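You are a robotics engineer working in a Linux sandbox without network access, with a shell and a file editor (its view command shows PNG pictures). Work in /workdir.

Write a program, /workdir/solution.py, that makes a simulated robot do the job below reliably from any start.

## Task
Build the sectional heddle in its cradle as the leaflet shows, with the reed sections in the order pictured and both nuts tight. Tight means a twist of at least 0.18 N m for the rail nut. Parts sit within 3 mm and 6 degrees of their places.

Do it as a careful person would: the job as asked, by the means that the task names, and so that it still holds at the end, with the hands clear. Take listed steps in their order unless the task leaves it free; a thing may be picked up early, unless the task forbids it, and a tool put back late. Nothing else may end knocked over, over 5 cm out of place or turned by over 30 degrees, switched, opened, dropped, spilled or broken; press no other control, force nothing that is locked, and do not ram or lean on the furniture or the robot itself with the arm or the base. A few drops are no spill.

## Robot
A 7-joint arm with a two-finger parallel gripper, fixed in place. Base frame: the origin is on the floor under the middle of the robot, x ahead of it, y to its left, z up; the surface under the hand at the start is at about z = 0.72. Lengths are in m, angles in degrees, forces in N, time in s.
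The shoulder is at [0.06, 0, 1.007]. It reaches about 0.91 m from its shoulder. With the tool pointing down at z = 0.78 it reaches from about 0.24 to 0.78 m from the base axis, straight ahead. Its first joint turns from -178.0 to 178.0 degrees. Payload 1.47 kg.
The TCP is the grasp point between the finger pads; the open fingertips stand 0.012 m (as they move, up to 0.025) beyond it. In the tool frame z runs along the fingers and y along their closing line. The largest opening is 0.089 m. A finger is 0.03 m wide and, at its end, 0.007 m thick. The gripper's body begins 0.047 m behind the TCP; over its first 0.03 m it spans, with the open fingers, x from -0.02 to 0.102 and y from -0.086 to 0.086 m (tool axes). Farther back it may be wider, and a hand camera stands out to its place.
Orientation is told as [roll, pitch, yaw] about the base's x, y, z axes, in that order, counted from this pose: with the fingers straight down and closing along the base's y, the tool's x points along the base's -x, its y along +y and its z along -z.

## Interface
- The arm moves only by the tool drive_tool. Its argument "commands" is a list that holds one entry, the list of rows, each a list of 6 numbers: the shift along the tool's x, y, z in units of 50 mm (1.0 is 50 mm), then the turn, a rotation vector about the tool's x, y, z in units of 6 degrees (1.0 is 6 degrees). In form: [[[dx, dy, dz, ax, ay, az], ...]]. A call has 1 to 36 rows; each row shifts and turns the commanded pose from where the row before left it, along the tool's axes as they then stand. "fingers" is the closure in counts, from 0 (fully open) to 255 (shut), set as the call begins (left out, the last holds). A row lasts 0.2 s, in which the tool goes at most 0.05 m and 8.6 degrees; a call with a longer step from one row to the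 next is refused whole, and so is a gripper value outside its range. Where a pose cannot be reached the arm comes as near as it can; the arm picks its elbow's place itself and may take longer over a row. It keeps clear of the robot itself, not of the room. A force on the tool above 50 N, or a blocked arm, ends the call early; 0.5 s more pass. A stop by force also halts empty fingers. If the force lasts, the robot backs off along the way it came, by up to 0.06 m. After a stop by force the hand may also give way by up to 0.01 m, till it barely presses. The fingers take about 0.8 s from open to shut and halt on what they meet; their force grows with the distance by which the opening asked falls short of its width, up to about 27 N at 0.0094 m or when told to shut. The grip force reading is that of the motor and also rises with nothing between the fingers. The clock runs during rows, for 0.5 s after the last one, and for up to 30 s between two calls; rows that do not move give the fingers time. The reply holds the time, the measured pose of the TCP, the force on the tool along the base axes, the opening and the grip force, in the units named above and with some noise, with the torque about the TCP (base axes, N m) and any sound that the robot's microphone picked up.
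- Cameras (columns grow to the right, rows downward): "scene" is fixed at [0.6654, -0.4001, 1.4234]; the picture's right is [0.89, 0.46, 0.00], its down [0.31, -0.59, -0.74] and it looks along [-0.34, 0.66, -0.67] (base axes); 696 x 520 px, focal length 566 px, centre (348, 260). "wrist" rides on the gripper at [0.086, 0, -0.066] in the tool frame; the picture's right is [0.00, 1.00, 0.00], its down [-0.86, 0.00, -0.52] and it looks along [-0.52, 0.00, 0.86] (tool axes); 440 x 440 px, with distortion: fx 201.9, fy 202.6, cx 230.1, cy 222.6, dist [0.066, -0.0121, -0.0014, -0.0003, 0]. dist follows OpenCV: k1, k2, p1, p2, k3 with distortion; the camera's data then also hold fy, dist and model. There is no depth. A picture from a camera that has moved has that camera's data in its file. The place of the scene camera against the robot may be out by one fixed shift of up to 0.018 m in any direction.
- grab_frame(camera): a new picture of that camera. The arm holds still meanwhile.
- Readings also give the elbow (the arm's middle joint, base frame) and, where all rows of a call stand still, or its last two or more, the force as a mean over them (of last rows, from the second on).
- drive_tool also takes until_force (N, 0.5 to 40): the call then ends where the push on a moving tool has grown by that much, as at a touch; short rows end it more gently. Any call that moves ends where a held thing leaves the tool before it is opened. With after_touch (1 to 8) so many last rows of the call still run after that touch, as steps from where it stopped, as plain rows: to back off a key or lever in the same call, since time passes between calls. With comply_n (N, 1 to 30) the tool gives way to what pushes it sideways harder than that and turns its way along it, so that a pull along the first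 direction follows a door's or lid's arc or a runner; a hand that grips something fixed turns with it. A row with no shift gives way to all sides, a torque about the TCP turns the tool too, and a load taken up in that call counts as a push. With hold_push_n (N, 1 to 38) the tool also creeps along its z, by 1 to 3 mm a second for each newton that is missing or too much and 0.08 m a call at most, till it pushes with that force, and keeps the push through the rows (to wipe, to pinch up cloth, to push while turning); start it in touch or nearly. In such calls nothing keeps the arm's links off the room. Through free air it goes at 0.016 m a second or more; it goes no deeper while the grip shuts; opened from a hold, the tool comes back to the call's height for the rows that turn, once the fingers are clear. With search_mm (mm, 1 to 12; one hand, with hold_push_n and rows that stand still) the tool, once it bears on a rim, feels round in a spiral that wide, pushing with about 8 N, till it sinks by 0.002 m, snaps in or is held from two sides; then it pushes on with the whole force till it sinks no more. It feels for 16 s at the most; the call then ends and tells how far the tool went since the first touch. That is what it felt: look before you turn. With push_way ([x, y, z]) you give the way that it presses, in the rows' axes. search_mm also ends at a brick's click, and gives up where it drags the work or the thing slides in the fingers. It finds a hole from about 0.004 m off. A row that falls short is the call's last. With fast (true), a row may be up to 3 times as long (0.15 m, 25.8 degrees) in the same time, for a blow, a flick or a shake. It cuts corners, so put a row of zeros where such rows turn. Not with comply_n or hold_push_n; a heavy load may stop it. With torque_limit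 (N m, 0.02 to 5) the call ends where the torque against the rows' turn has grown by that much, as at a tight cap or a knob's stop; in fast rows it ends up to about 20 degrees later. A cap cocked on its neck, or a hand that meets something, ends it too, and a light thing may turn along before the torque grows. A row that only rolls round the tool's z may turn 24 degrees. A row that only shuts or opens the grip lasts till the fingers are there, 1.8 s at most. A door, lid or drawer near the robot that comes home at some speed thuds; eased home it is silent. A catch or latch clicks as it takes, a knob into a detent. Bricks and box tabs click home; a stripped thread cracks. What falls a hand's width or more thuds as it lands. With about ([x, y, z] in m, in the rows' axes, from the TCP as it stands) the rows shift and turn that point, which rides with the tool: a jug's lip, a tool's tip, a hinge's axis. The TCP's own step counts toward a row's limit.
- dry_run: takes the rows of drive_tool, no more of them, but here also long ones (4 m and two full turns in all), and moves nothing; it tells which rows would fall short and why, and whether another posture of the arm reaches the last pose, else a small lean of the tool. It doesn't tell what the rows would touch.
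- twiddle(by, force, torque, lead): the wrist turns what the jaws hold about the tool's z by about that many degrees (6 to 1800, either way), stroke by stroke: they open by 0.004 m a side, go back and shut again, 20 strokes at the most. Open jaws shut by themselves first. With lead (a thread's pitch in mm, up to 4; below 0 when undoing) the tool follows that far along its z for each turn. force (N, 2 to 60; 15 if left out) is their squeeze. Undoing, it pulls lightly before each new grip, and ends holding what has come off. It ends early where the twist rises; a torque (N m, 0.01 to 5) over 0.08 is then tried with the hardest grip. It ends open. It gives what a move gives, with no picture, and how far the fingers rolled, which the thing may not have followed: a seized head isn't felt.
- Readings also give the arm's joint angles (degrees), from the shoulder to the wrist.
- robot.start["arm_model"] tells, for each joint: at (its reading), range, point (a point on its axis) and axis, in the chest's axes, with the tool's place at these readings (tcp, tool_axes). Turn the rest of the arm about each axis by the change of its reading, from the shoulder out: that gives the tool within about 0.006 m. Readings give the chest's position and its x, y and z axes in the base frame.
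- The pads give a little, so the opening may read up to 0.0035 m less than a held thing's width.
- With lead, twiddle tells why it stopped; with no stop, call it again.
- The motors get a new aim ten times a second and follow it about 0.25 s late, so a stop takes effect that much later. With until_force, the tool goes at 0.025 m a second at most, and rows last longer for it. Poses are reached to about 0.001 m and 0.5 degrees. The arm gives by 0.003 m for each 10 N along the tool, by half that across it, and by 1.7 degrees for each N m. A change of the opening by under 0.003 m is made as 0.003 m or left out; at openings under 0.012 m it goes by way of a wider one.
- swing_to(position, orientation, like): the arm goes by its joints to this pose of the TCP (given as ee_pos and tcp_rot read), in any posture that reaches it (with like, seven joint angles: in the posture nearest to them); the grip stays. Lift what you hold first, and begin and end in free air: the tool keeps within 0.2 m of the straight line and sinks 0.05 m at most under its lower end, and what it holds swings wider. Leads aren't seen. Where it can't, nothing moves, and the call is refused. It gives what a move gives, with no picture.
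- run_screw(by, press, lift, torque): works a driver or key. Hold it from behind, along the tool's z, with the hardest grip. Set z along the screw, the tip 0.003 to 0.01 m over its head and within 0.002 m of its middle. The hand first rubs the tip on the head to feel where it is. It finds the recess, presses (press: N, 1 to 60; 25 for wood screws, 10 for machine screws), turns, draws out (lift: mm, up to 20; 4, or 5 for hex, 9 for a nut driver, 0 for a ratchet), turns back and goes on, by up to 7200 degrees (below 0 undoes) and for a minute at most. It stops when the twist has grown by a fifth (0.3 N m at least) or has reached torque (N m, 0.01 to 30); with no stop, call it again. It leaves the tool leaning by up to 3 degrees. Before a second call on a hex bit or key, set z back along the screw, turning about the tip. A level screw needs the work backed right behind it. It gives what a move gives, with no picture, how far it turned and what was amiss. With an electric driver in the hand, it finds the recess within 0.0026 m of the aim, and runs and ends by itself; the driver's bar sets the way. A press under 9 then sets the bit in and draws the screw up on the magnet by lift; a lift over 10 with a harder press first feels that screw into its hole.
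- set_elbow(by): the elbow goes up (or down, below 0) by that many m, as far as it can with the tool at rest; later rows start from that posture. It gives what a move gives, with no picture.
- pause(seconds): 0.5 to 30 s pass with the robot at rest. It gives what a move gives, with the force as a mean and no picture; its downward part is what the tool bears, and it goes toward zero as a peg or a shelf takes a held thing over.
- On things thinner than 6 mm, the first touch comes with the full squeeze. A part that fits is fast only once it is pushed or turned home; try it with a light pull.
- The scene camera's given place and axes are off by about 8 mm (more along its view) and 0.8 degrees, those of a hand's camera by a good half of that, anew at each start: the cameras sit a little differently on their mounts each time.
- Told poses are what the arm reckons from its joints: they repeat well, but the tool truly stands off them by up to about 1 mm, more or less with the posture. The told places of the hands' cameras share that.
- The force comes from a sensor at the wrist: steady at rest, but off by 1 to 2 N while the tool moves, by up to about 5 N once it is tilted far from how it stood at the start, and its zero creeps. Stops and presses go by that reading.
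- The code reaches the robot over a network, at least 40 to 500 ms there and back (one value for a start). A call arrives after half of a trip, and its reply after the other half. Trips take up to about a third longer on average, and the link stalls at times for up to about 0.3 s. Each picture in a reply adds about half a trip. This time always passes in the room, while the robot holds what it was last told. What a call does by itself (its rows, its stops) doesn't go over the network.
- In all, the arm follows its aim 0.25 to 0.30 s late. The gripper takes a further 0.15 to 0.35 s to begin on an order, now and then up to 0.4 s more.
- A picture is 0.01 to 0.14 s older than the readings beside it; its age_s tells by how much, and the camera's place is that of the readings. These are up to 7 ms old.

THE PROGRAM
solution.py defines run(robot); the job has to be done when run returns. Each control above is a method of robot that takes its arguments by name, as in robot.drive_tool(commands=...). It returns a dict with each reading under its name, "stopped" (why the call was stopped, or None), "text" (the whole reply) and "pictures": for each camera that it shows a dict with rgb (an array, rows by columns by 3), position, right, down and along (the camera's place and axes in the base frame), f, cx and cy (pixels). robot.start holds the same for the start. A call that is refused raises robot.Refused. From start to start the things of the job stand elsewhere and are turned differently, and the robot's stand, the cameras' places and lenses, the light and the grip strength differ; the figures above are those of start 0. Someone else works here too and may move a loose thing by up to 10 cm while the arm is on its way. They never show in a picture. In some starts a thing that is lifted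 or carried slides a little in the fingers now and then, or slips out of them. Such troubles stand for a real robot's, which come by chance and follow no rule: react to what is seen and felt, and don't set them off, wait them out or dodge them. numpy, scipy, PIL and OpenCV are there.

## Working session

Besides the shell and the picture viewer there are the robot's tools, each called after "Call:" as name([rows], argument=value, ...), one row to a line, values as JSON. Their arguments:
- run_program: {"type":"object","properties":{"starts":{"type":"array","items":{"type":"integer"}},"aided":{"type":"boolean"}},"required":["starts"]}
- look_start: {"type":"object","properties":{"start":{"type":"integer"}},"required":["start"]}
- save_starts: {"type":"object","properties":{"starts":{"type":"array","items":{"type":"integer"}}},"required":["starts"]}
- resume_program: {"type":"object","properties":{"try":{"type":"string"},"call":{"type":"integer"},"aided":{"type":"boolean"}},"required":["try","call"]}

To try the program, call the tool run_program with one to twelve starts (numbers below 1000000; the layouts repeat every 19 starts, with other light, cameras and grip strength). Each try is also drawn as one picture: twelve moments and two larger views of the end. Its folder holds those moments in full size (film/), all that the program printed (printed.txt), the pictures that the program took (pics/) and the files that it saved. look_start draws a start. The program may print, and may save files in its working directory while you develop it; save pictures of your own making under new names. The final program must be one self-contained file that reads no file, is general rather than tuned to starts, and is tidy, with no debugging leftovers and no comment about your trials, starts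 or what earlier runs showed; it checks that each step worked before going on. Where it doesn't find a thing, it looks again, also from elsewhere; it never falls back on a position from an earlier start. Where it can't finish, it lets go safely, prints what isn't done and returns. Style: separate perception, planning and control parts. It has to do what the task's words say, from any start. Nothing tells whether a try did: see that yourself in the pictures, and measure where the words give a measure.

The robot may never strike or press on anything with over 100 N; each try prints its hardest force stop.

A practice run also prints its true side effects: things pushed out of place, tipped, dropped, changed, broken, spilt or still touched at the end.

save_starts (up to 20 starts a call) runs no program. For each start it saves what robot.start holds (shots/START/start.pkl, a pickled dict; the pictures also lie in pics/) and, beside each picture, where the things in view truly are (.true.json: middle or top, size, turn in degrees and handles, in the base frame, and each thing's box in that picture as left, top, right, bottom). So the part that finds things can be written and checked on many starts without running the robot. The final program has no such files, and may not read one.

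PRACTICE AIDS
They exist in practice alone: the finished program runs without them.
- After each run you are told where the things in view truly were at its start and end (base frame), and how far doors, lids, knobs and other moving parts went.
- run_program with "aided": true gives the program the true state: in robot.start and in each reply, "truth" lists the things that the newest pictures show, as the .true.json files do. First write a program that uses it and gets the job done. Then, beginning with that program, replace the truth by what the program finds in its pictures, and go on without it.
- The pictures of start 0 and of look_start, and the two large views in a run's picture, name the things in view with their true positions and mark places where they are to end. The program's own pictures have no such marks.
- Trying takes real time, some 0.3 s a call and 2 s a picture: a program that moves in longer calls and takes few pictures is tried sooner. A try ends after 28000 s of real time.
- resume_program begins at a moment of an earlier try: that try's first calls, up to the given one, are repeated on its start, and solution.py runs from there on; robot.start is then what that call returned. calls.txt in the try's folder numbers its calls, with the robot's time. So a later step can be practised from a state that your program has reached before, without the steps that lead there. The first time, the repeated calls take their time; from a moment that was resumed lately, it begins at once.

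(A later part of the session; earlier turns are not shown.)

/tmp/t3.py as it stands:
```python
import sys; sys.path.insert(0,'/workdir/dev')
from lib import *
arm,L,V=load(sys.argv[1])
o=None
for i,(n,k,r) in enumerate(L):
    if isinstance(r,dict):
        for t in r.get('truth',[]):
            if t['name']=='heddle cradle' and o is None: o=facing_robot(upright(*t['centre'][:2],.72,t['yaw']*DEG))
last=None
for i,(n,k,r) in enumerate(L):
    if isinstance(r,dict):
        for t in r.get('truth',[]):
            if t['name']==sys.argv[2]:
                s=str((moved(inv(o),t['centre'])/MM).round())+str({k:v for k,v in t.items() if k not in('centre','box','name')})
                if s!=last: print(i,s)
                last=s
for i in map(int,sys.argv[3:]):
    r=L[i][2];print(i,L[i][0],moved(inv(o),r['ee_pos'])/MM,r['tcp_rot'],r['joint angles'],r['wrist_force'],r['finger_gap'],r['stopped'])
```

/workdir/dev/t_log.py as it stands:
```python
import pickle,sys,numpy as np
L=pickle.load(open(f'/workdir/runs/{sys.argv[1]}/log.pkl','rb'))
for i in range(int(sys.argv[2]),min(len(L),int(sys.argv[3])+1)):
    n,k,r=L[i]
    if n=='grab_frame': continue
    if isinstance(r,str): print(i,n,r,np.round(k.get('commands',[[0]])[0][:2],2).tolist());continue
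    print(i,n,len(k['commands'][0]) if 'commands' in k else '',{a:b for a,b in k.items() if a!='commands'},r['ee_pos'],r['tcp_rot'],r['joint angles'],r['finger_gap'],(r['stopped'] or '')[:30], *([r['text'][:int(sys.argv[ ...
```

```bash
cd /workdir && grep -v "^\[(" runs/028_start2/out.txt | cut -c1-220 | sed -n 14,130p; python3 /tmp/t3.py 028_start2 'studded rail' 48 49 50 51 52 53 54 55 56 57 58 59;  python3 /tmp/t3.py 028_start2 'sectional heddle leaflet'
```

```text
studded rail 268.6 47
fallen [ -15.21   43.67   12.79   -0.02 -104.94 -146.23]
   confirm studded rail 0.65 [-0.63  0.2  -0.58 -0.   -0.05 -0.01] 
   [55] drive_tool stopped: stopped in row 5: the force on the tool changed by as much as was asked; the commanded pose now lies on the row's line, as far along as the tool got F=[0.7, -0.6, -0.4]
Setback: the studded rail had to be stood up.
58
   elbow [49.7, 19.5, 43.2, 104.3, -15.1, 62.1, 53.4] [0.1192, 0.125, 1.2702] [0.0793, 0.5368, 0.9288]
   elbow [63.3, 16.5, 27.5, 104.6, -8.7, 61.1, 49.0] [0.0958, 0.1251, 1.275] [0.0795, 0.5369, 0.9288] 367.0
   confirm cradle 0.83 [ 0.22  0.21  0.04  0.   -0.   -0.02] 
   confirm white reed 0.66 [ 0.16 -0.17 -0.    0.    0.   -0.49] 
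   confirm rack 0.78 [ 0.26 -0.23 -0.03 -0.01 -0.01  0.  ] 
   confirm rack 0.84 [ 0.    0.01  0.02 -0.01  0.01  0.03] 
   confirm post 0.81 [ 0.02  0.28  0.01  0.   -0.    0.02] 
   confirm post 0.75 [ 0.14 -0.04  0.   -0.    0.   -0.02] 
   confirm nut 0.83 [ 0.15 -0.14  0.    0.    0.    0.  ] 
   confirm blue reed 0.62 [-0.28 -0.19  0.01 -0.    0.   -1.74] 
   confirm blue reed 0.55 [-0.56 -0.21  0.01 -0.01  0.   -2.27] wide
   confirm white reed 0.68 [ 0.22  0.03  0.01 -0.    0.   -0.26] 
   confirm yellow reed 0.58 [-0.12 -0.25 -0.    0.    0.   -1.25] 
   confirm yellow reed 0.59 [-0.09 -0.26 -0.   -0.    0.   -1.35] wide
   confirm yellow reed 0.56 [-0.03  0.15 -0.    0.01  0.    0.12] 
   confirm yellow reed 0.57 [-0.03  0.16 -0.    0.01  0.    0.1 ] wide
   confirm red reed 0.65 [ 0.03 -0.25 -0.01  0.   -0.   -0.32] 
   confirm blue reed 0.6 [ 0.12 -0.05  0.01 -0.01  0.   -0.16] 
   confirm blue reed 0.6 [ 0.12 -0.05  0.01 -0.01  0.   -0.17] wide
   confirm red reed 0.56 [-0.21 -0.06 -0.   -0.01 -0.   -0.72] 
   confirm red reed 0.56 [-0.21 -0.09 -0.   -0.01  0.   -0.83] wide
   confirm nut 0.83 [ 0.34  1.15 -0.    0.   -0.    0.  ] 
survey 88 [-0.1   5.2  -0.58  0.18  0.04  0.01]
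studded rail 367.0 88
   grip studded rail 174 180 0 [ 0.    0.   31.42] to [-0.05  0.01  7.83 -0.11 -0.01 -0.01]
   confirm studded rail 0.82 [ 0.71  0.29  0.01 -0.   -0.02 -0.04] 
   closed 0.0259 [-0.62 -0.43 -0.11 -0.11  0.22 -0.28]
   hold [0. 0. 0.]  [-0.07  0.88  0.83] [-0.12 -0.16  0.03 -0.   -0.01 -0.16]
   hold [0. 0. 0.]  [-0.07  0.85  0.79] [-0.13 -0.1   0.03  0.01  0.   -0.2 ]
   hold [0. 0. 0.]  [-0.07  0.87  0.79] [-0.14 -0.11  0.03  0.13 -0.06 -0.15]
   confirm cradle 0.93 [-1.63 -0.1  -0.    0.   -0.    0.08] 
   hold [0. 0. 0.]  [-0.07  0.89  0.8 ] [-0.13 -0.11  0.04  0.01 -0.03 -0.15]
   confirm cradle 0.77 [-0.16 -0.11 -0.   -0.   -0.   -0.12] 
   miss [-0.17 -0.33 -0.71  0.1  -0.19  0.27]
   hold [0. 0. 0.]  [-0.07  0.89  0.81] [-0.14 -0.12  0.03  0.03 -0.02 -0.14]
   confirm cradle 0.86 [ 0.21  0.14 -0.    0.   -0.    0.07] 
   miss [ 0.83  0.12 -0.01  0.05 -0.2   0.21]
   hold [0. 0. 0.]  [-0.07  0.89  0.81] [-0.14 -0.11  0.04  0.03 -0.04 -0.14]
   confirm cradle 0.88 [-0.18  0.06 -0.   -0.   -0.    0.04] 
   miss [-0.38 -0.35  0.21  0.08 -0.19 -0.33]
   hold [0. 0. 0.]  [-0.07  0.89  0.81] [-0.13 -0.11  0.04  0.03 -0.03 -0.14]
   confirm cradle 0.84 [-0.12 -0.02 -0.   -0.   -0.   -0.12] 
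   miss [ 0.84  0.23  0.6   0.08 -0.19  0.29]
   hold [0. 0. 0.]  [-0.07  0.89  0.8 ] [-0.12 -0.1   0.04  0.06 -0.04 -0.14]
   confirm cradle 0.87 [-0.08  0.1  -0.    0.   -0.    0.08] 
   miss [-0.36 -0.3  -0.41  0.04 -0.17 -0.26]
   hold [0. 0. 0.]  [-0.07  0.88  0.81] [-0.13 -0.11  0.03  0.04 -0.03 -0.13]
   confirm cradle 0.83 [-0.13 -0.01 -0.   -0.   -0.   -0.02] 
   miss [-0.2  -0.28  0.1   0.06 -0.19 -0.23]
   hold [0.75 0.   0.  ]  [-0.09  0.77  0.64] [-0.15 -0.    0.01  0.11 -0.33  0.01]
   left [ 0.5  -0.04  5.82 -0.05  1.05  0.07] [1.5, -1.6, -0.3] [0.19, 0.21, 0.02]
   [114] drive_tool stopped: stopped in row 2: the force on the tool changed by as much as was asked; the commanded pose now lies on the row's line, as far along as the tool got F=[0.7, -1.1, -1.1]
   hold [0.75 0.   0.  ]  [-0.07  0.69  0.55] [-0.15  0.05 -0.    0.09 -0.13  0.04]
   left [ 0.5  -0.03  5.12  0.01  0.77  0.09] [0.7, -1.1, -1.1] [0.14, 0.15, 0.03]
   [116] drive_tool stopped: stopped in row 3: the force on the tool changed by as much as was asked; the commanded pose now lies on the row's line, as far along as the tool got F=[0.6, -2.2, 0.0]
   hold [0.75 0.   0.  ]  [-0.08  0.7   0.53] [-0.17  0.04  0.    0.07 -0.11  0.02]
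   left [0.93 0.01 4.6  0.   0.63 0.09] [0.6, -2.2, 0.0] [0.08, 0.06, 0.04]
   [118] drive_tool stopped: stopped in row 3: the force on the tool changed by as much as was asked; the commanded pose now lies on the row's line, as far along as the tool got F=[0.3, -0.4, -1.4]
   hold [0.75 0.   0.  ]  [-0.07  0.59  0.43] [-0.23  0.03  0.02 -0.    0.08  0.01]
   left [0.69 0.13 4.07 0.06 0.41 0.11] [0.3, -0.4, -1.4] [0.01, 0.03, -0.01]
Setback: the studded rail does not go home.
120
   hold [ 0.75 -0.75  0.  ]  [-0.06  0.72  0.46] [-0.01  0.11 -0.01  0.04 -0.07 -0.03]
   [123] drive_tool stopped: stopped in row 9: the force on the tool changed by as much as was asked; the commanded pose now lies on the row's line, as far along as the tool got F=[0.4, -0.2, -1.9]
   elbow [57.5, 27.7, 39.9, 92.9, -18.8, 66.5, 56.8] [0.124, 0.1628, 1.248] [0.0618, 0.5777, 0.9306]
   elbow [64.1, 25.5, 31.3, 93.3, -14.1, 65.4, 53.8] [0.108, 0.1619, 1.2518] [0.0619, 0.5775, 0.9299] 490.5
   confirm cradle 0.82 [ 1.69 -0.06 -0.03 -0.   -0.    0.06] 
   confirm white reed 0.73 [-0.08  0.3  -0.    0.01 -0.    0.75] 
   confirm rack 0.78 [-0.23 -0.08  0.02  0.   -0.    0.  ] 
   confirm rack 0.87 [-0.13  0.31 -0.01  0.   -0.   -0.02] 
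   confirm post 0.86 [-0.09 -0.37  0.    0.   -0.    0.02] 
   confirm post 0.69 [-0.22  0.28 -0.    0.    0.    0.05] 
   confirm nut 0.86 [-0.06  0.46 -0.    0.    0.   -0.  ] 
   confirm blue reed 0.57 [-0.19 -0.2  -0.   -0.    0.    0.16] 
   confirm blue reed 0.56 [-0.18 -0.2  -0.   -0.    0.    0.17] wide
   confirm white reed 0.63 [ 0.33  0.01  0.01 -0.02 -0.    0.08] 
   confirm white reed 0.63 [ 0.34  0.02  0.01 -0.02 -0.    0.03] wide
   confirm yellow reed 0.71 [ 0.27  0.36 -0.    0.01  0.    1.37] 
   confirm yellow reed 0.6 [ 0.24  0.03  0.02  0.01 -0.    0.13] 
   confirm yellow reed 0.6 [ 0.24  0.03  0.02  0.01 -0.    0.09] wide
   confirm red reed 0.65 [ 0.39  0.01  0.   -0.   -0.    0.23] 
   confirm red reed 0.65 [ 0.39  0.04  0.   -0.   -0.    0.25] wide
   confirm blue reed 0.66 [-0.37 -0.22 -0.   -0.01 -0.    0.09] 
   confirm red reed 0.55 [-0.15 -0.08  0.   -0.   -0.01  0.53] 
   confirm red reed 0.55 [-0.13 -0.08  0.   -0.   -0.01  0.53] wide
   confirm nut 0.81 [ 0.08  0.05  0.    0.   -0.    0.  ] 
survey 155 [-0.05  5.41 -0.84  0.21  0.06 -0.01]
studded rail 490.5 155
   grip studded rail 174 180 0 [ 0.    0.   31.42] to [ 0.03  0.01  7.95  0.03  0.   -0.  ]
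   elbow [33.1, 37.1, 35.9, 102.8, -27.5, 48.9, -47.7] [0.2199, 0.1408, 1.2152] [0.3069, 0.5141, 0.7974]
   elbow [63.9, 31.0, 0.5, 103.8, -0.4, 44.9, -64.9] [0.146, 0.176, 1.231] [0.3069, 0.514, 0.7979] 511.0
   confirm studded rail 0.83 [-0.03  0.12  0.01 -0.   -0.   -0.02] 
   closed 0.0259 [-0.23  0.34  0.45  0.18 -0.25 -0.1 ]
   hold [0. 0. 0.]  [-0.07  0.89  0.74] [ 0.02 -0.11  0.04 -0.04 -0.01 -0.08]
   hold [0. 0. 0.]  [-0.07  0.88  0.7 ] [ 0.02 -0.07  0.03 -0.03  0.   -0.12]
   hold [0. 0. 0.]  [-0.07  0.9   0.72] [ 0.06 -0.12  0.04  0.04 -0.01 -0.05]
   confirm cradle 0.92 [-0.97  0.19  0.01  0.    0.01 -0.02] 
   hold [0. 0. 0.]  [-0.07  0.91  0.74] [ 0.15 -0.07  0.04  0.01 -0.03 -0.08]
   confirm cradle 0.81 [ 0.35 -0.01 -0.    0.   -0.    0.09] 
   miss [ 0.1   0.35  0.34  0.17 -0.16 -0.21]
   hold [0. 0. 0.]  [-0.07  0.9   0.74] [ 0.05 -0.07  0.04  0.03 -0.02 -0.07]
   confirm cradle 0.89 [ 0.08 -0.23 -0.    0.   -0.   -0.07] 
   miss [ 0.39  0.33 -0.97  0.13 -0.17  0.38]
   hold [0. 0. 0.]  [-0.07  0.9   0.72] [ 0.1  -0.06  0.04  0.05 -0.03 -0.07]
   confirm cradle 0.85 [ 0.05  0.03 -0.    0.   -0.   -0.03] 
   miss [-0.69 -0.13  0.33  0.07 -0.15 -0.12]
   hold [0. 0. 0.]  [-0.07  0.91  0.72] [ 0.08 -0.08  0.04  0.02 -0.02 -0.06]
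   confirm cradle 0.83 [-0.11  0.14 -0.    0.   -0.    0.03] 
   miss [ 0.28  0.37 -0.28  0.12 -0.15 -0.12]
   [176] drive_tool stopped: stopped in row 4: the force on the tool changed by as much as was asked; the commanded pose now lies on the row's line, as far along as the tool got F=[0.2, -0.3, -2.0]
   hold [0. 0. 0.]  [-0.08  0.9   0.77] [ 0.05 -0.07  0.03  0.02 -0.09 -0.01]
0 [-16. 109.  33.]{'size': [0.34, 0.026, 0.139], 'yaw': -45.0, 'tilt': 72, 'foot_top_z': [0.719, 0.788]}
52 [-23.  55.  75.]{'size': [0.34, 0.026, 0.139], 'yaw': -42.0, 'tilt': 8, 'foot_top_z': [0.723, 0.867]}
53 [-23.  46.  77.]{'size': [0.34, 0.026, 0.139], 'yaw': -43.0, 'tilt': 0, 'foot_top_z': [0.728, 0.867]}
54 [-23.  69.  74.]{'size': [0.34, 0.026, 0.139], 'yaw': -50.0, 'tilt': 2, 'foot_top_z': [0.72, 0.869]}
55 [-23.  69.  70.]{'size': [0.34, 0.026, 0.139], 'yaw': -51.0, 'tilt': 0, 'foot_top_z': [0.72, 0.859]}
56 [-23.  69.  69.]{'size': [0.34, 0.026, 0.139], 'yaw': -51.0, 'tilt': 0, 'foot_top_z': [0.72, 0.859]}
94 [-23.  69.  70.]{'size': [0.34, 0.026, 0.139], 'yaw': -51.0, 'tilt': 0, 'foot_top_z': [0.72, 0.859]}
95 [-24.  69.  99.]{'size': [0.34, 0.026, 0.139], 'yaw': -51.0, 'tilt': 0, 'foot_top_z': [0.75, 0.889]}
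97 [ -0.   0. 119.]{'size': [0.34, 0.026, 0.139], 'yaw': -45.0, 'tilt': 0, 'foot_top_z': [0.768, 0.909]}
99 [ -1.  -1. 113.]{'size': [0.34, 0.026, 0.139], 'yaw': -45.0, 'tilt': 0, 'foot_top_z': [0.763, 0.904]}
100 [-2. -1. 94.]{'size': [0.34, 0.026, 0.139], 'yaw': -45.0, 'tilt': 0, 'foot_top_z': [0.744, 0.884]}
102 [-1.  0. 94.]{'size': [0.34, 0.026, 0.139], 'yaw': -45.0, 'tilt': 0, 'foot_top_z': [0.744, 0.885]}
103 [-1. -1. 95.]{'size': [0.34, 0.026, 0.139], 'yaw': -45.0, 'tilt': 0, 'foot_top_z': [0.744, 0.885]}
104 [-2. -1. 95.]{'size': [0.34, 0.026, 0.139], 'yaw': -45.0, 'tilt': 0, 'foot_top_z': [0.744, 0.885]}
106 [-1.  0. 95.]{'size': [0.34, 0.026, 0.139], 'yaw': -45.0, 'tilt': 0, 'foot_top_z': [0.745, 0.886]}
108 [-2. -1. 94.]{'size': [0.34, 0.026, 0.139], 'yaw': -45.0, 'tilt': 0, 'foot_top_z': [0.744, 0.884]}
110 [-2. -1. 95.]{'size': [0.34, 0.026, 0.139], 'yaw': -45.0, 'tilt': 0, 'foot_top_z': [0.744, 0.885]}
112 [ 1. -1. 84.]{'size': [0.34, 0.026, 0.139], 'yaw': -45.0, 'tilt': 2, 'foot_top_z': [0.729, 0.878]}
114 [ 1. -1. 83.]{'size': [0.34, 0.026, 0.139], 'yaw': -45.0, 'tilt': 2, 'foot_top_z': [0.728, 0.879]}
115 [ 1. -1. 83.]{'size': [0.34, 0.026, 0.139], 'yaw': -45.0, 'tilt': 2, 'foot_top_z': [0.728, 0.878]}
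116 [ 1.  0. 83.]{'size': [0.34, 0.026, 0.139], 'yaw': -45.0, 'tilt': 2, 'foot_top_z': [0.728, 0.877]}
118 [ 1.  0. 83.]{'size': [0.34, 0.026, 0.139], 'yaw': -45.0, 'tilt': 2, 'foot_top_z': [0.728, 0.878]}
120 [-25.  69. 107.]{'size': [0.34, 0.026, 0.139], 'yaw': -51.0, 'tilt': 2, 'foot_top_z': [0.753, 0.901]}
122 [-25.  69. 107.]{'size': [0.34, 0.026, 0.139], 'yaw': -51.0, 'tilt': 2, 'foot_top_z': [0.754, 0.901]}
123 [-26.  70.  70.]{'size': [0.34, 0.026, 0.139], 'yaw': -51.0, 'tilt': 0, 'foot_top_z': [0.72, 0.859]}
124 [-26.  70.  70.]{'size': [0.34, 0.026, 0.139], 'yaw': -51.0, 'tilt': 0, 'foot_top_z': [0.72, 0.861]}
125 [-27.  69.  69.]{'size': [0.34, 0.026, 0.139], 'yaw': -51.0, 'tilt': 0, 'foot_top_z': [0.72, 0.859]}
161 [-26.  70.  70.]{'size': [0.34, 0.026, 0.139], 'yaw': -51.0, 'tilt': 0, 'foot_top_z': [0.72, 0.859]}
163 [-27.  69.  99.]{'size': [0.34, 0.026, 0.139], 'yaw': -51.0, 'tilt': 0, 'foot_top_z': [0.749, 0.889]}
164 [-27.  69.  99.]{'size': [0.34, 0.026, 0.139], 'yaw': -51.0, 'tilt': 0, 'foot_top_z': [0.749, 0.888]}
165 [ -0.   0. 118.]{'size': [0.34, 0.026, 0.139], 'yaw': -45.0, 'tilt': 0, 'foot_top_z': [0.768, 0.909]}
166 [  1.  -1. 119.]{'size': [0.34, 0.026, 0.139], 'yaw': -45.0, 'tilt': 0, 'foot_top_z': [0.769, 0.909]}
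167 [ -1.   0. 113.]{'size': [0.34, 0.026, 0.139], 'yaw': -45.0, 'tilt': 0, 'foot_top_z': [0.762, 0.903]}
168 [-1. -1. 95.]{'size': [0.34, 0.026, 0.139], 'yaw': -45.0, 'tilt': 0, 'foot_top_z': [0.744, 0.885]}
170 [-1. -1. 93.]{'size': [0.34, 0.026, 0.139], 'yaw': -45.0, 'tilt': 0, 'foot_top_z': [0.743, 0.883]}
172 [-2. -1. 95.]{'size': [0.34, 0.026, 0.139], 'yaw': -45.0, 'tilt': 0, 'foot_top_z': [0.745, 0.885]}
174 [-1. -1. 94.]{'size': [0.34, 0.026, 0.139], 'yaw': -45.0, 'tilt': 0, 'foot_top_z': [0.744, 0.884]}
176 [-1. -1. 88.]{'size': [0.34, 0.026, 0.139], 'yaw': -45.0, 'tilt': 0, 'foot_top_z': [0.738, 0.877]}
177 [-1. -1. 88.]{'size': [0.34, 0.026, 0.139], 'yaw': -45.0, 'tilt': 0, 'foot_top_z': [0.738, 0.878]}
178 [-1. -1. 95.]{'size': [0.34, 0.026, 0.139], 'yaw': -45.0, 'tilt': 0, 'foot_top_z': [0.745, 0.884]}
180 [-1. -1. 83.]{'size': [0.34, 0.026, 0.139], 'yaw': -45.0, 'tilt': 0, 'foot_top_z': [0.734, 0.873]}
182 [-1. -1. 78.]{'size': [0.34, 0.026, 0.139], 'yaw': -45.0, 'tilt': 0, 'foot_top_z': [0.728, 0.867]}
184 [-0.  0. 77.]{'size': [0.34, 0.026, 0.139], 'yaw': -45.0, 'tilt': 0, 'foot_top_z': [0.728, 0.867]}
48 drive_tool [-135.84  120.42   74.1 ] [0.2, -0.1, 127.2] [69.2, 48.7, 3.9, 74.2, -3.3, 57.3, 126.3] [0.5, -0.3, -0.1] 0.02 None
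49 drive_tool [-134.92  120.35   68.8 ] [49.2, -15.9, 48.3] [41.3, 45.7, 25.7, 98.0, 61.0, 33.0, 129.9] [0.5, -0.3, -0.7] 0.02 None
0 [ -0. 245. 133.]{'size': [0.42, 0.193, 0.265], 'yaw': -45.0, 'tilt': 0, 'foot_top_z': [0.72, 0.985]}Traceback (most recent call last):
  File "/tmp/t3.py", line 18, in <module>
    r=L[i][2];print(i,L[i][0],moved(inv(o),r['ee_pos'])/MM,r['tcp_rot'],r['joint angles'],r['wrist_force'],r['finger_gap'],r['stopped'])
                                           ~^^^^^^^^^^
KeyError: 'ee_pos'
```

Call:
resume_program(try="012_start1", call=41, aided=true)

```text
start 1: the program ran to its end; ended at 801 s after 217 calls; force stops 0; side effects: none; picture: runs/029_start1/film.png
truly, at the start (base frame, m): studded rail middle [0.429, 0.56, 0.789], turned -39.0 degrees; blue reed section middle [0.205, 0.679, 0.775], turned -45.0 degrees; white reed section middle [0.633, 0.357, 0.775], turned -45.0 degrees; yellow reed section middle [0.099, 0.573, 0.775], turned -45.0 degrees; yellow reed section middle [0.527, 0.251, 0.775], turned -45.0 degrees; white reed section middle [0.258, 0.732, 0.775], turned -45.0 degrees; blue reed section middle [0.474, 0.198, 0.775], turned -45.0 degrees; end post middle [0.141, 0.764, 0.759], turned -45.0 degrees; end post middle [0.665, 0.241, 0.759], turned -45.0 degrees; grooved rail middle [0.324, 0.368, 0.731], turned 118.0 degrees; rail nut middle [0.055, 0.694, 0.726], turned -110.0 degrees; rail nut middle [0.589, 0.099, 0.726], turned -149.0 degrees; red reed section middle [0.152, 0.626, 0.775], turned -45.0 degrees; heddle cradle middle [0.382, 0.481, 0.73], turned -45.0 degrees
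truly, at the end (base frame, m): studded rail middle [0.454, 0.575, 0.761], turned -43.0 degrees; blue reed section middle [0.205, 0.679, 0.775], turned -45.0 degrees; white reed section middle [0.633, 0.357, 0.775], turned -45.0 degrees; yellow reed section middle [0.527, 0.251, 0.775], turned -45.0 degrees; white reed section middle [0.258, 0.732, 0.775], turned -45.0 degrees; blue reed section middle [0.474, 0.198, 0.775], turned -45.0 degrees; end post middle [0.141, 0.764, 0.759], turned -45.0 degrees; end post middle [0.665, 0.241, 0.759], turned -45.0 degrees; grooved rail middle [0.324, 0.368, 0.731], turned 118.0 degrees; rail nut middle [0.055, 0.694, 0.726], turned -110.0 degrees; rail nut middle [0.566, 0.114, 0.726], turned -59.0 degrees; sectional heddle leaflet middle [0.554, 0.654, 0.853], turned -45.0 degrees; heddle cradle middle [0.382, 0.481, 0.73], turned -45.0 degrees; red reed section middle [0.152, 0.626, 0.775], turned -45.0 degrees; red reed section middle [0.58, 0.304, 0.775], turned -45.0 degrees
Setback: the arm falls short of its aim. | Setback: the arm falls short of its aim. | Setback: the studded rail is not where it was. | Setback: the arm falls short of its aim. | Setback: the arm falls short of its aim. | Setback: the arm falls short of its aim. | Not done: studded rail, blue reed, white reed, yellow reed, yellow reed, white reed, blue 
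cpu 268.098045673 calls 216
```

Call:
resume_program(try="014_start5", call=60, aided=true)

```text
start 5: the program ran to its end; ended at 842 s after 372 calls; force stops 0; side effects: none; picture: runs/030_start5/film.png
truly, at the start (base frame, m): studded rail middle [0.421, 0.52, 0.789], turned -45.0 degrees; blue reed section middle [0.169, 0.644, 0.775], turned -45.0 degrees; white reed section middle [0.597, 0.322, 0.775], turned -45.0 degrees; yellow reed section middle [0.063, 0.537, 0.775], turned -45.0 degrees; yellow reed section middle [0.491, 0.216, 0.775], turned -45.0 degrees; white reed section middle [0.222, 0.697, 0.775], turned -45.0 degrees; blue reed section middle [0.438, 0.163, 0.775], turned -45.0 degrees; end post middle [0.106, 0.728, 0.759], turned -45.0 degrees; end post middle [0.629, 0.205, 0.759], turned -45.0 degrees; grooved rail middle [0.253, 0.385, 0.731], turned 126.0 degrees; rail nut middle [0.319, 0.562, 0.726], turned 128.0 degrees; rail nut middle [0.575, 0.126, 0.726], turned -6.0 degrees; heddle cradle middle [0.346, 0.446, 0.73], turned -45.0 degrees; red reed section middle [0.116, 0.59, 0.775], turned -45.0 degrees; red reed section middle [0.544, 0.269, 0.775], turned -45.0 degrees
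truly, at the end (base frame, m): studded rail middle [0.346, 0.446, 0.797], turned -45.0 degrees; blue reed section middle [0.265, 0.528, 0.791], turned -45.0 degrees; white reed section middle [0.395, 0.397, 0.791], turned -45.0 degrees; yellow reed section middle [0.33, 0.463, 0.791], turned -45.0 degrees; yellow reed section middle [0.362, 0.43, 0.791], turned -45.0 degrees; white reed section middle [0.297, 0.495, 0.791], turned -45.0 degrees; blue reed section middle [0.427, 0.365, 0.791], turned -45.0 degrees; end post middle [0.237, 0.556, 0.793], turned -47.0 degrees; end post middle [0.456, 0.338, 0.793], turned -49.0 degrees; grooved rail middle [0.346, 0.447, 0.843], turned 135.0 degrees; rail nut middle [0.319, 0.56, 0.726], turned 129.0 degrees; rail nut middle [0.575, 0.126, 0.726], turned -6.0 degrees; red reed section middle [0.116, 0.59, 0.775], turned -45.0 degrees; heddle cradle middle [0.346, 0.446, 0.73], turned -45.0 degrees; sectional heddle leaflet middle [0.519, 0.618, 0.853], turned -45.0 degrees
Setback: not found: nut. | Setback: not found: nut. | Setback: the nut is not where it was. | The heddle is built and tight.
cpu 123.942036551 calls 371
```

Call:
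resume_program(try="014_start8", call=66, aided=true)

```text
start 8: the program ran to its end; ended at 429 s after 128 calls; force stops 0; side effects: none; picture: runs/031_start8/film.png
truly, at the start (base frame, m): studded rail middle [0.54, -0.086, 0.789], turned -87.0 degrees; blue reed section middle [0.475, 0.185, 0.775], turned -90.0 degrees; white reed section middle [0.55, -0.345, 0.775], turned -90.0 degrees; yellow reed section middle [0.325, 0.185, 0.775], turned -90.0 degrees; yellow reed section middle [0.4, -0.345, 0.775], turned -90.0 degrees; white reed section middle [0.55, 0.185, 0.775], turned -90.0 degrees; blue reed section middle [0.325, -0.345, 0.775], turned -90.0 degrees; end post middle [0.49, 0.29, 0.759], turned -90.0 degrees; end post middle [0.49, -0.45, 0.759], turned -90.0 degrees; grooved rail middle [0.31, -0.111, 0.731], turned -86.0 degrees; rail nut middle [0.34, 0.267, 0.726], turned -160.0 degrees; rail nut middle [0.486, -0.51, 0.726], turned -72.0 degrees; red reed section middle [0.4, 0.185, 0.775], turned -90.0 degrees; heddle cradle middle [0.46, -0.08, 0.73], turned -90.0 degrees
truly, at the end (base frame, m): studded rail middle [0.461, -0.08, 0.797], turned -90.0 degrees; blue reed section middle [0.475, 0.185, 0.775], turned -90.0 degrees; white reed section middle [0.55, -0.345, 0.775], turned -90.0 degrees; yellow reed section middle [0.325, 0.185, 0.775], turned -90.0 degrees; yellow reed section middle [0.4, -0.345, 0.775], turned -90.0 degrees; blue reed section middle [0.325, -0.345, 0.775], turned -90.0 degrees; end post middle [0.49, 0.29, 0.759], turned -90.0 degrees; end post middle [0.49, -0.45, 0.759], turned -90.0 degrees; grooved rail middle [0.31, -0.111, 0.731], turned -86.0 degrees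; rail nut middle [0.345, 0.28, 0.726], turned -160.0 degrees; rail nut middle [0.486, -0.51, 0.726], turned -72.0 degrees; heddle cradle middle [0.46, -0.08, 0.73], turned -90.0 degrees; sectional heddle leaflet middle [0.705, -0.08, 0.853], turned -90.0 degrees; red reed section middle [0.475, -0.345, 0.775], turned -90.0 degrees; red reed section middle [0.4, 0.185, 0.775], turned -90.0 degrees
Setback: the studded rail had to be stood up. | The heddle is built and tight.
cpu 60.50584366299999 calls 127
```

```bash
cd /workdir && grep -v "^   confirm" runs/029_start1/out.txt | cut -c1-420 | head -60; python3 /tmp/t3.py 029_start1 'studded rail'; cd dev; python3 t_log.py 029_start1 28 45 0 | cut -c1-200 | head -40
```

```text
   elbow [65.1, 23.9, -41.4, 102.9, 1.7, 54.0, 69.7] [0.1571, 0.126, 1.259] [0.5818, 0.235, 0.9195]
   elbow [55.6, 21.2, -30.2, 102.9, -4.6, 54.0, 73.9] [0.1659, 0.108, 1.264] [0.5818, 0.2349, 0.9196] 160.1
leaflet 0.14395077071981313 139 158
survey 29 [ 2.37  4.93 -7.12  0.23 -0.06 -0.13]
[('cradle', 0, 0, 0, 0.86), ('grooved rail', 39, -121, -1, 0.91), ('leaflet', 0, 144, 0, 0.0), ('white reed', -265, 90, 3, 0.68, 1, 8), ('white reed', 265, 90, 2, 0.66, 4, 17), ('rack', 265, -22, -1, 0.77), ('rack', -265, -22, 0, 0.73), ('post', -370, 30, 0, 0.92), ('post', 370, 30, 0, 0.9), ('nut', 416, -123, -1, 0.89), ('nut', -382, -80, 0, 0.84), ('blue reed', 265, -135, 1, 0.66, 9, -60), ('red reed', 265, 15, 1, 
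studded rail 178.9 29
fallen [ -13.67   55.01   10.31    1.31  -93.43 -152.37]
Setback: the arm falls short of its aim.
32
   elbow [59.3, 14.6, -35.1, 111.9, -8.2, 51.3, 75.3] [0.145, 0.0841, 1.2799] [0.5604, 0.1978, 0.9213]
   elbow [59.3, 14.6, -35.1, 111.9, -8.2, 51.3, 75.3] [0.145, 0.0841, 1.2799] [0.5604, 0.1978, 0.9213] 269.3
survey 62 [ 2.21  5.06 -7.37  0.24 -0.03 -0.14]
[('cradle', 0, 0, 0, 0.86), ('leaflet', 0, 144, 1, 0.0), ('white reed', -265, 89, 3, 0.68, 1, 8), ('white reed', 265, 90, 4, 0.66, 4, 17), ('rack', 265, -22, 0, 0.77), ('rack', -265, -22, -1, 0.73), ('post', -370, 30, 0, 0.92), ('post', 370, 30, 1, 0.9), ('nut', 416, -123, -1, 0.89), ('nut', -382, -80, -1, 0.84), ('blue reed', 264, -135, 3, 0.66, 9, -60), ('red reed', 265, 15, 2, 0.63, 66, 46), ('yellow reed', 265, -
studded rail 288.0 62
fallen [ -13.58   54.93   11.49    1.37  -93.08 -152.51]
Setback: the arm falls short of its aim.
65
   elbow [62.1, 15.9, -33.3, 109.7, -7.4, 53.8, 79.5] [0.1429, 0.095, 1.277] [0.5432, 0.2387, 0.9201]
   elbow [62.1, 15.9, -33.3, 109.7, -7.4, 53.8, 79.5] [0.1429, 0.095, 1.277] [0.5432, 0.2387, 0.9201] 378.2
survey 95 [ 2.26  4.75 -6.97  0.21 -0.05 -0.14]
[('cradle', 0, 0, 0, 0.86), ('leaflet', 0, 144, 1, 0.0), ('white reed', -265, 89, 3, 0.68, 1, 8), ('white reed', 265, 90, 4, 0.66, 4, 17), ('rack', 265, -22, 0, 0.77), ('rack', -265, -22, 0, 0.73), ('post', -370, 30, 1, 0.92), ('post', 370, 30, 0, 0.9), ('nut', 416, -123, -1, 0.89), ('nut', -381, -80, 0, 0.84), ('blue reed', 265, -135, 2, 0.66, 9, -60), ('red reed', 265, 15, 3, 0.63, 66, 46), ('yellow reed', 265, -60
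studded rail 396.9 95
   grip studded rail 163 180 0 [ 0.    0.   31.42] to [-0.01  0.01  7.92  0.02 -0.01 -0.  ]
Setback: the studded rail is not where it was.
98
   elbow [64.1, 22.0, -41.5, 105.2, -0.2, 53.0, 70.3] [0.1551, 0.1171, 1.2641] [0.5817, 0.215, 0.92]
   elbow [49.4, 18.7, -24.6, 105.0, -8.7, 53.5, 76.1] [0.1671, 0.0922, 1.269] [0.5818, 0.2152, 0.9203] 483.2
survey 128 [ 2.3   5.05 -7.9   0.18 -0.06 -0.15]
[('cradle', 0, 0, 0, 0.86), ('leaflet', 0, 144, 0, 0.0), ('white reed', -265, 90, 3, 0.68, 1, 8), ('white reed', 264, 90, 4, 0.66, 4, 17), ('rack', 265, -23, 0, 0.77), ('rack', -265, -22, -1, 0.73), ('post', -370, 30, 0, 0.92), ('post', 370, 30, 1, 0.9), ('nut', 417, -123, -1, 0.89), ('nut', -382, -80, -1, 0.84), ('blue reed', 264, -135, 2, 0.66, 9, -60), ('red reed', 265, 15, 2, 0.63, 66, 46), ('yellow reed', 265, -
studded rail 502.1 128
fallen [ -13.49   54.98   10.74    1.51  -92.86 -152.74]
Setback: the arm falls short of its aim.
131
   elbow [58.7, 12.5, -32.0, 113.7, -10.1, 52.1, 78.9] [0.139, 0.0771, 1.2831] [0.5424, 0.209, 0.9198]
   elbow [58.7, 12.5, -32.0, 113.7, -10.1, 52.1, 78.9] [0.139, 0.0771, 1.2831] [0.5424, 0.209, 0.9197] 592.8
survey 161 [ 2.07  4.93 -7.35  0.22 -0.   -0.15]
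[('cradle', 0, 0, 0, 0.86), ('leaflet', 0, 144, 1, 0.0), ('white reed', -265, 89, 4, 0.68, 1, 8), ('white reed', 264, 90, 3, 0.66, 4, 17), ('rack', 265, -22, -1, 0.77), ('rack', -265, -22, 0, 0.73), ('post', -370, 30, 1, 0.92), ('post', 370, 30, 0, 0.9), ('nut', 417, -123, -1, 0.89), ('nut', -381, -80, -1, 0.84), ('blue reed', 264, -135, 2, 0.66, 9, -60), ('red reed', 265, 15, 3, 0.63, 66, 46), ('yellow reed', 265, -
studded rail 611.5 161
fallen [ -13.5    54.83   11.42    1.25  -93.62 -152.16]
Setback: the arm falls short of its aim.
164
   elbow [65.2, 20.4, -38.6, 105.8, -2.6, 54.2, 75.3] [0.149, 0.1139, 1.267] [0.5614, 0.2415, 0.9206]
   elbow [44.3, 17.0, -14.9, 105.5, -12.8, 55.2, 82.1] [0.1661, 0.0842, 1.2721] [0.5616, 0.2416, 0.921] 702.0
survey 194 [ 2.45  5.06 -7.4   0.23 -0.07 -0.18]
[('cradle', 0, 0, 0, 0.86), ('leaflet', 0, 144, 0, 0.0), ('white reed', -265, 90, 3, 0.68, 1, 8), ('white reed', 264, 90, 3, 0.66, 4, 17), ('rack', 265, -22, -1, 0.77), ('rack', -265, -22, 0, 0.73), ('post', -370, 30, 1, 0.92), ('post', 370, 30, 0, 0.9), ('nut', 416, -123, -2, 0.89), ('nut', -382, -80, -1, 0.84), ('blue reed', 265, -135, 1, 0.66, 9, -60), ('red reed', 265, 15, 1, 0.63, 66, 46), ('yellow reed', 265, -
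relocating 194 [ 0.39 -0.13]
   grip nut 90 180 20 [-0.   -6.81 31.34] to [ 390.   -130.      0.     -0.01   -0.01    0.  ]
   closed 0.0259 [ 0.04 -0.28 -0.69  0.07  0.18 -0.  ]
   hold [0.75 0.   0.  ]  [-0.08  0.68  0.84] [ 0.   -0.17 -0.05  0.02 -0.08 -0.02]
   hold [0.75 0.   0.  ]  [-0.09  0.66  0.76] [-0.    0.08  0.02  0.   -0.08 -0.03]
   hold [0.75 0.   0.  ]  [-0.07  0.7   0.76] [ 0.    0.04  0.01  0.01 -0.08 -0.03]
   [206] drive_tool stopped: stopped in row 7: the force on the tool changed by as much as was asked; the commanded pose now lies on the row's line, as far along as the tool got F=[0.4, -0.5, 0.9]
   shows nut 0.89 [-0.91  0.52 -0.04 -0.11 -0.03 -0.  ] 
studded rail 785.5 211
fallen [ -13.58   54.92   10.88    1.18  -93.11 -152.53]
Setback: the arm falls short of its aim.
214
Not done: studded rail, blue reed, white reed, yellow reed, yellow reed, white reed, blue reed, post, post, grooved rail, nut, nut
0 [-16. 117.  41.]{'size': [0.34, 0.026, 0.139], 'yaw': -43.0, 'tilt': 64, 'foot_top_z': [0.719, 0.803]}
29 drive_tool 3 {'fingers': 197} [0.1978, 0.6014, 0.9298] [0.0, 0.0, -133.5] [70.7, 30.8, 8.5, 81.3, -4.7, 68.3, 33.4] 0.02  
30 drive_tool 19 {} [0.3609, 0.6433, 0.7973] [0.0, 0.1, 112.2] [69.7, 64.2, -11.2, 46.2, 10.7, 70.3, 129.0] 0.02  
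31 drive_tool 22 {} [0.3622, 0.646, 0.7972] [6.8, -2.8, 105.0] [64.2, 76.0, -7.2, 23.9, 13.9, 83.1, 135.1] 0.02  
32 drive_tool 3 {'fingers': 197} [0.3621, 0.6465, 0.798] [6.7, -2.8, 105.0] [64.2, 75.9, -7.2, 24.0, 13.9, 83.0, 135.0] 0.02  
33 drive_tool 11 {} [0.3613, 0.6446, 0.828] [6.6, -2.9, 105.0] [63.7, 75.3, -6.4, 20.1, 12.9, 87.1, 135.8] 0.02  
34 drive_tool 21 {} [0.3245, 0.5625, 1.0801] [6.6, -2.9, 105.1] [65.1, 40.6, -7.6, 40.0, 11.9, 102.1, 136.2] 0.02  
35 swing_to  {'position': [0.12146195981680893, 0.6365953802538413, 1.08], 'orientation': [-0.06354095243603221, 14.954249444015643, -45.00233928647775], 'like': [80.06636602450934, 27.28342153688114,
36 drive_tool 2 {} [0.1215, 0.6369, 1.08] [-0.2, 15.0, -45.2] [77.0, 27.4, 4.6, 64.9, 10.3, 79.2, -55.1] 0.02  
37 drive_tool 14 {} [0.1213, 0.6365, 0.9246] [0.2, 14.9, -45.0] [77.9, 28.4, 3.8, 88.6, 12.4, 54.6, -60.4] 0.02  
39 drive_tool 14 {} [0.2635, 0.5788, 0.9007] [-0.3, -18.0, -44.9] [81.7, 40.2, -8.3, 70.8, -10.2, 78.8, -57.3] 0.02  
41 drive_tool 14 {} [0.3688, 0.5303, 0.9505] [-0.2, 21.8, -45.0] [51.9, 26.5, 0.7, 86.9, 23.5, 65.8, -92.2] 0.02  
43 drive_tool 13 {} [0.4538, 0.4449, 0.9501] [-0.1, 21.9, -45.0] [43.9, 26.0, -4.2, 86.8, 25.1, 71.2, -104.0] 0.02  
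45 drive_tool 14 {} [0.3411, 0.3465, 0.9016] [-0.2, 15.1, -45.2] [47.5, 0.5, -2.9, 128.4, 19.0, 52.9, -102.0] 0.02  
```

```bash
cd /workdir && grep -v "^   " runs/030_start5/out.txt | cut -c1-620 | head -60; grep "confirm nut" runs/030_start5/out.txt;  python3 /tmp/t3.py 030_start5 'rail nut' | awk '!s[$2 $3 $4]++' | head; python3 /tmp/t3.py 030_start5 'studded rail' | head -8
```

```text
leaflet 0.14346851392222398 63 65
survey 29 [ 5.15  4.64  5.32 -0.47 -0.11  0.14]
[('cradle', 0, 0, 0, 0.81), ('studded rail', -3, 53, 8, 0.58), ('grooved rail', -23, -109, -1, 0.95), ('leaflet', 0, 143, 0, 0.0), ('blue reed', 265, -135, 3, 0.75, 5, -51), ('yellow reed', 265, -60, 3, 0.74, 13, 69), ('red reed', 265, 15, 2, 0.71, 74, 56), ('white reed', 265, 90, 3, 0.67, 15, 26), ('blue reed', -265, 15, 2, 0.66, 7, -44), ('red reed', -265, -60, 2, 0.66, 78, 57), ('white reed', -265, 90, 3, 0.65, 5, 21), ('rack', 265, -22, 0, 0.85), ('rack', -265, -22, 0, 0.79), ('post', -370, 30, 0, 0.95), ('post', 370, 30, 0, 0.88), ('nut', 387, -64, 0, 0.97), ('yellow reed', -265, -135, 3, 0.66, 13, 78)]
Setback: not found: nut.
29
survey 58 [ 4.83  4.79  5.26 -0.45 -0.03  0.14]
[('cradle', 0, 0, 0, 0.81), ('leaflet', 0, 143, 1, 0.0), ('blue reed', 264, -135, 2, 0.75, 5, -51), ('yellow reed', 265, -60, 2, 0.74, 13, 69), ('red reed', 265, 15, 2, 0.71, 74, 56), ('white reed', 264, 90, 4, 0.67, 15, 26), ('blue reed', -265, 15, 3, 0.66, 7, -44), ('red reed', -265, -60, 2, 0.66, 78, 57), ('white reed', -265, 90, 4, 0.65, 5, 21), ('rack', 265, -22, 0, 0.85), ('rack', -265, -22, 0, 0.79), ('post', -370, 30, 1, 0.95), ('post', 370, 30, 0, 0.88), ('nut', 387, -64, -1, 0.97), ('yellow reed', -265, -135, 2, 0.66, 13, 78), ('studded rail', -3, 53, 8, 0.49), ('grooved rail', -23, -109, -1, 0.96)]
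Setback: not found: nut.
58
survey 87 [ 5.03  4.59  5.46 -0.49 -0.08  0.11]
[('cradle', 0, 0, 0, 0.81), ('leaflet', 0, 144, 1, 0.0), ('blue reed', 265, -135, 1, 0.75, 5, -51), ('yellow reed', 265, -60, 1, 0.74, 13, 69), ('red reed', 265, 15, 2, 0.71, 74, 56), ('white reed', 265, 90, 4, 0.67, 15, 26), ('blue reed', -265, 15, 2, 0.66, 7, -44), ('red reed', -265, -60, 2, 0.66, 78, 57), ('white reed', -265, 90, 4, 0.65, 5, 21), ('rack', 265, -22, 0, 0.85), ('rack', -265, -22, 0, 0.79), ('post', -370, 30, 1, 0.95), ('post', 370, 30, 0, 0.88), ('nut', 387, -64, -1, 0.97), ('yellow reed', -265, -135, 2, 0.66, 13, 78), ('studded rail', -2, 52, 8, 0.48), ('grooved rail', -23, -109, -1, 0.95), ('n
studded rail 360.4 87
blue reed 420.6 114
white reed 460.6 137
yellow reed 498.4 162
yellow reed 536.1 187
white reed 575.1 213
blue reed 614.0 240
post 652.6 265
post 690.8 286
grooved rail 732.5 310
nut 771.7 338
fallen [378.48 -61.32  13.    -4.36   9.08  55.96]
Setback: the nut is not where it was.
341
survey 371 [ 5.03  4.59  5.46 -0.49 -0.08  0.11]
[('cradle', 0, 0, 0, 0.81), ('leaflet', 0, 143, 2, 0.0), ('red reed', 265, 15, 2, 0.71, 74, 56), ('red reed', -265, -60, 2, 0.66, 78, 57), ('rack', 265, -22, 0, 0.85), ('rack', -265, -22, 0, 0.79), ('nut', 388, -64, -1, 0.97), ('studded rail', 0, 0, 8, 0.48), ('blue reed', 115, 0, 19, 0.75, 5, -51), ('white reed', 69, 0, 19, 0.67, 15, 26), ('yellow reed', 23, 0, 19, 0.74, 13, 69), ('yellow reed', -23, 0, 19, 0.66, 13, 78), ('white reed', -69, 0, 19, 0.65, 5, 21), ('blue reed', -115, 0, 19, 0.66, 7, -44), ('peg', -370, 30, 1, 0.0), ('post', -154, 0, 34, 0.95), ('peg', 370, 29, 0, 0.0), ('post', 154, 0, 34, 0.88), 
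The heddle is built and tight.
   confirm nut 0.94 [ 0.02 -0.06  0.    0.    0.   -0.  ] 
   confirm nut 0.85 [ 0.2  -0.11 -0.    0.    0.   -0.  ] 
   confirm nut 0.12 [-0.14 -0.2  -0.02  0.01  0.   -0.04] 
   confirm nut 0.18 [-0.7  -1.71 -0.13  0.01 -0.   -0.07] wide
   confirm nut 0.96 [-0.1   0.14  0.   -0.    0.   -0.  ] 
0 [-100.   62.    6.]{'size': [0.026, 0.026, 0.012], 'yaw': 129.0, 'tilt': 3, 'foot_top_z': [0.719, 0.733]}
0 [388. -64.   6.]{'size': [0.026, 0.026, 0.012], 'yaw': -6.0, 'tilt': 0, 'foot_top_z': [0.72, 0.732]}
0 [ 1. 51. 77.]{'size': [0.34, 0.026, 0.139], 'yaw': -43.0, 'tilt': 3, 'foot_top_z': [0.72, 0.874]}
92 [ 1. 54. 77.]{'size': [0.34, 0.026, 0.139], 'yaw': -43.0, 'tilt': 3, 'foot_top_z': [0.72, 0.875]}
94 [  1.  53. 108.]{'size': [0.34, 0.026, 0.139], 'yaw': -43.0, 'tilt': 3, 'foot_top_z': [0.75, 0.905]}
96 [  0.   1. 119.]{'size': [0.34, 0.026, 0.139], 'yaw': -45.0, 'tilt': 1, 'foot_top_z': [0.769, 0.909]}
98 [  1.   1. 113.]{'size': [0.34, 0.026, 0.139], 'yaw': -45.0, 'tilt': 1, 'foot_top_z': [0.764, 0.903]}
99 [ 1.  1. 95.]{'size': [0.34, 0.026, 0.139], 'yaw': -45.0, 'tilt': 1, 'foot_top_z': [0.745, 0.884]}
103 [-1.  1. 95.]{'size': [0.34, 0.026, 0.139], 'yaw': -45.0, 'tilt': 1, 'foot_top_z': [0.745, 0.885]}
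107 [ 1.  1. 83.]{'size': [0.34, 0.026, 0.139], 'yaw': -45.0, 'tilt': 0, 'foot_top_z': [0.733, 0.873]}
```

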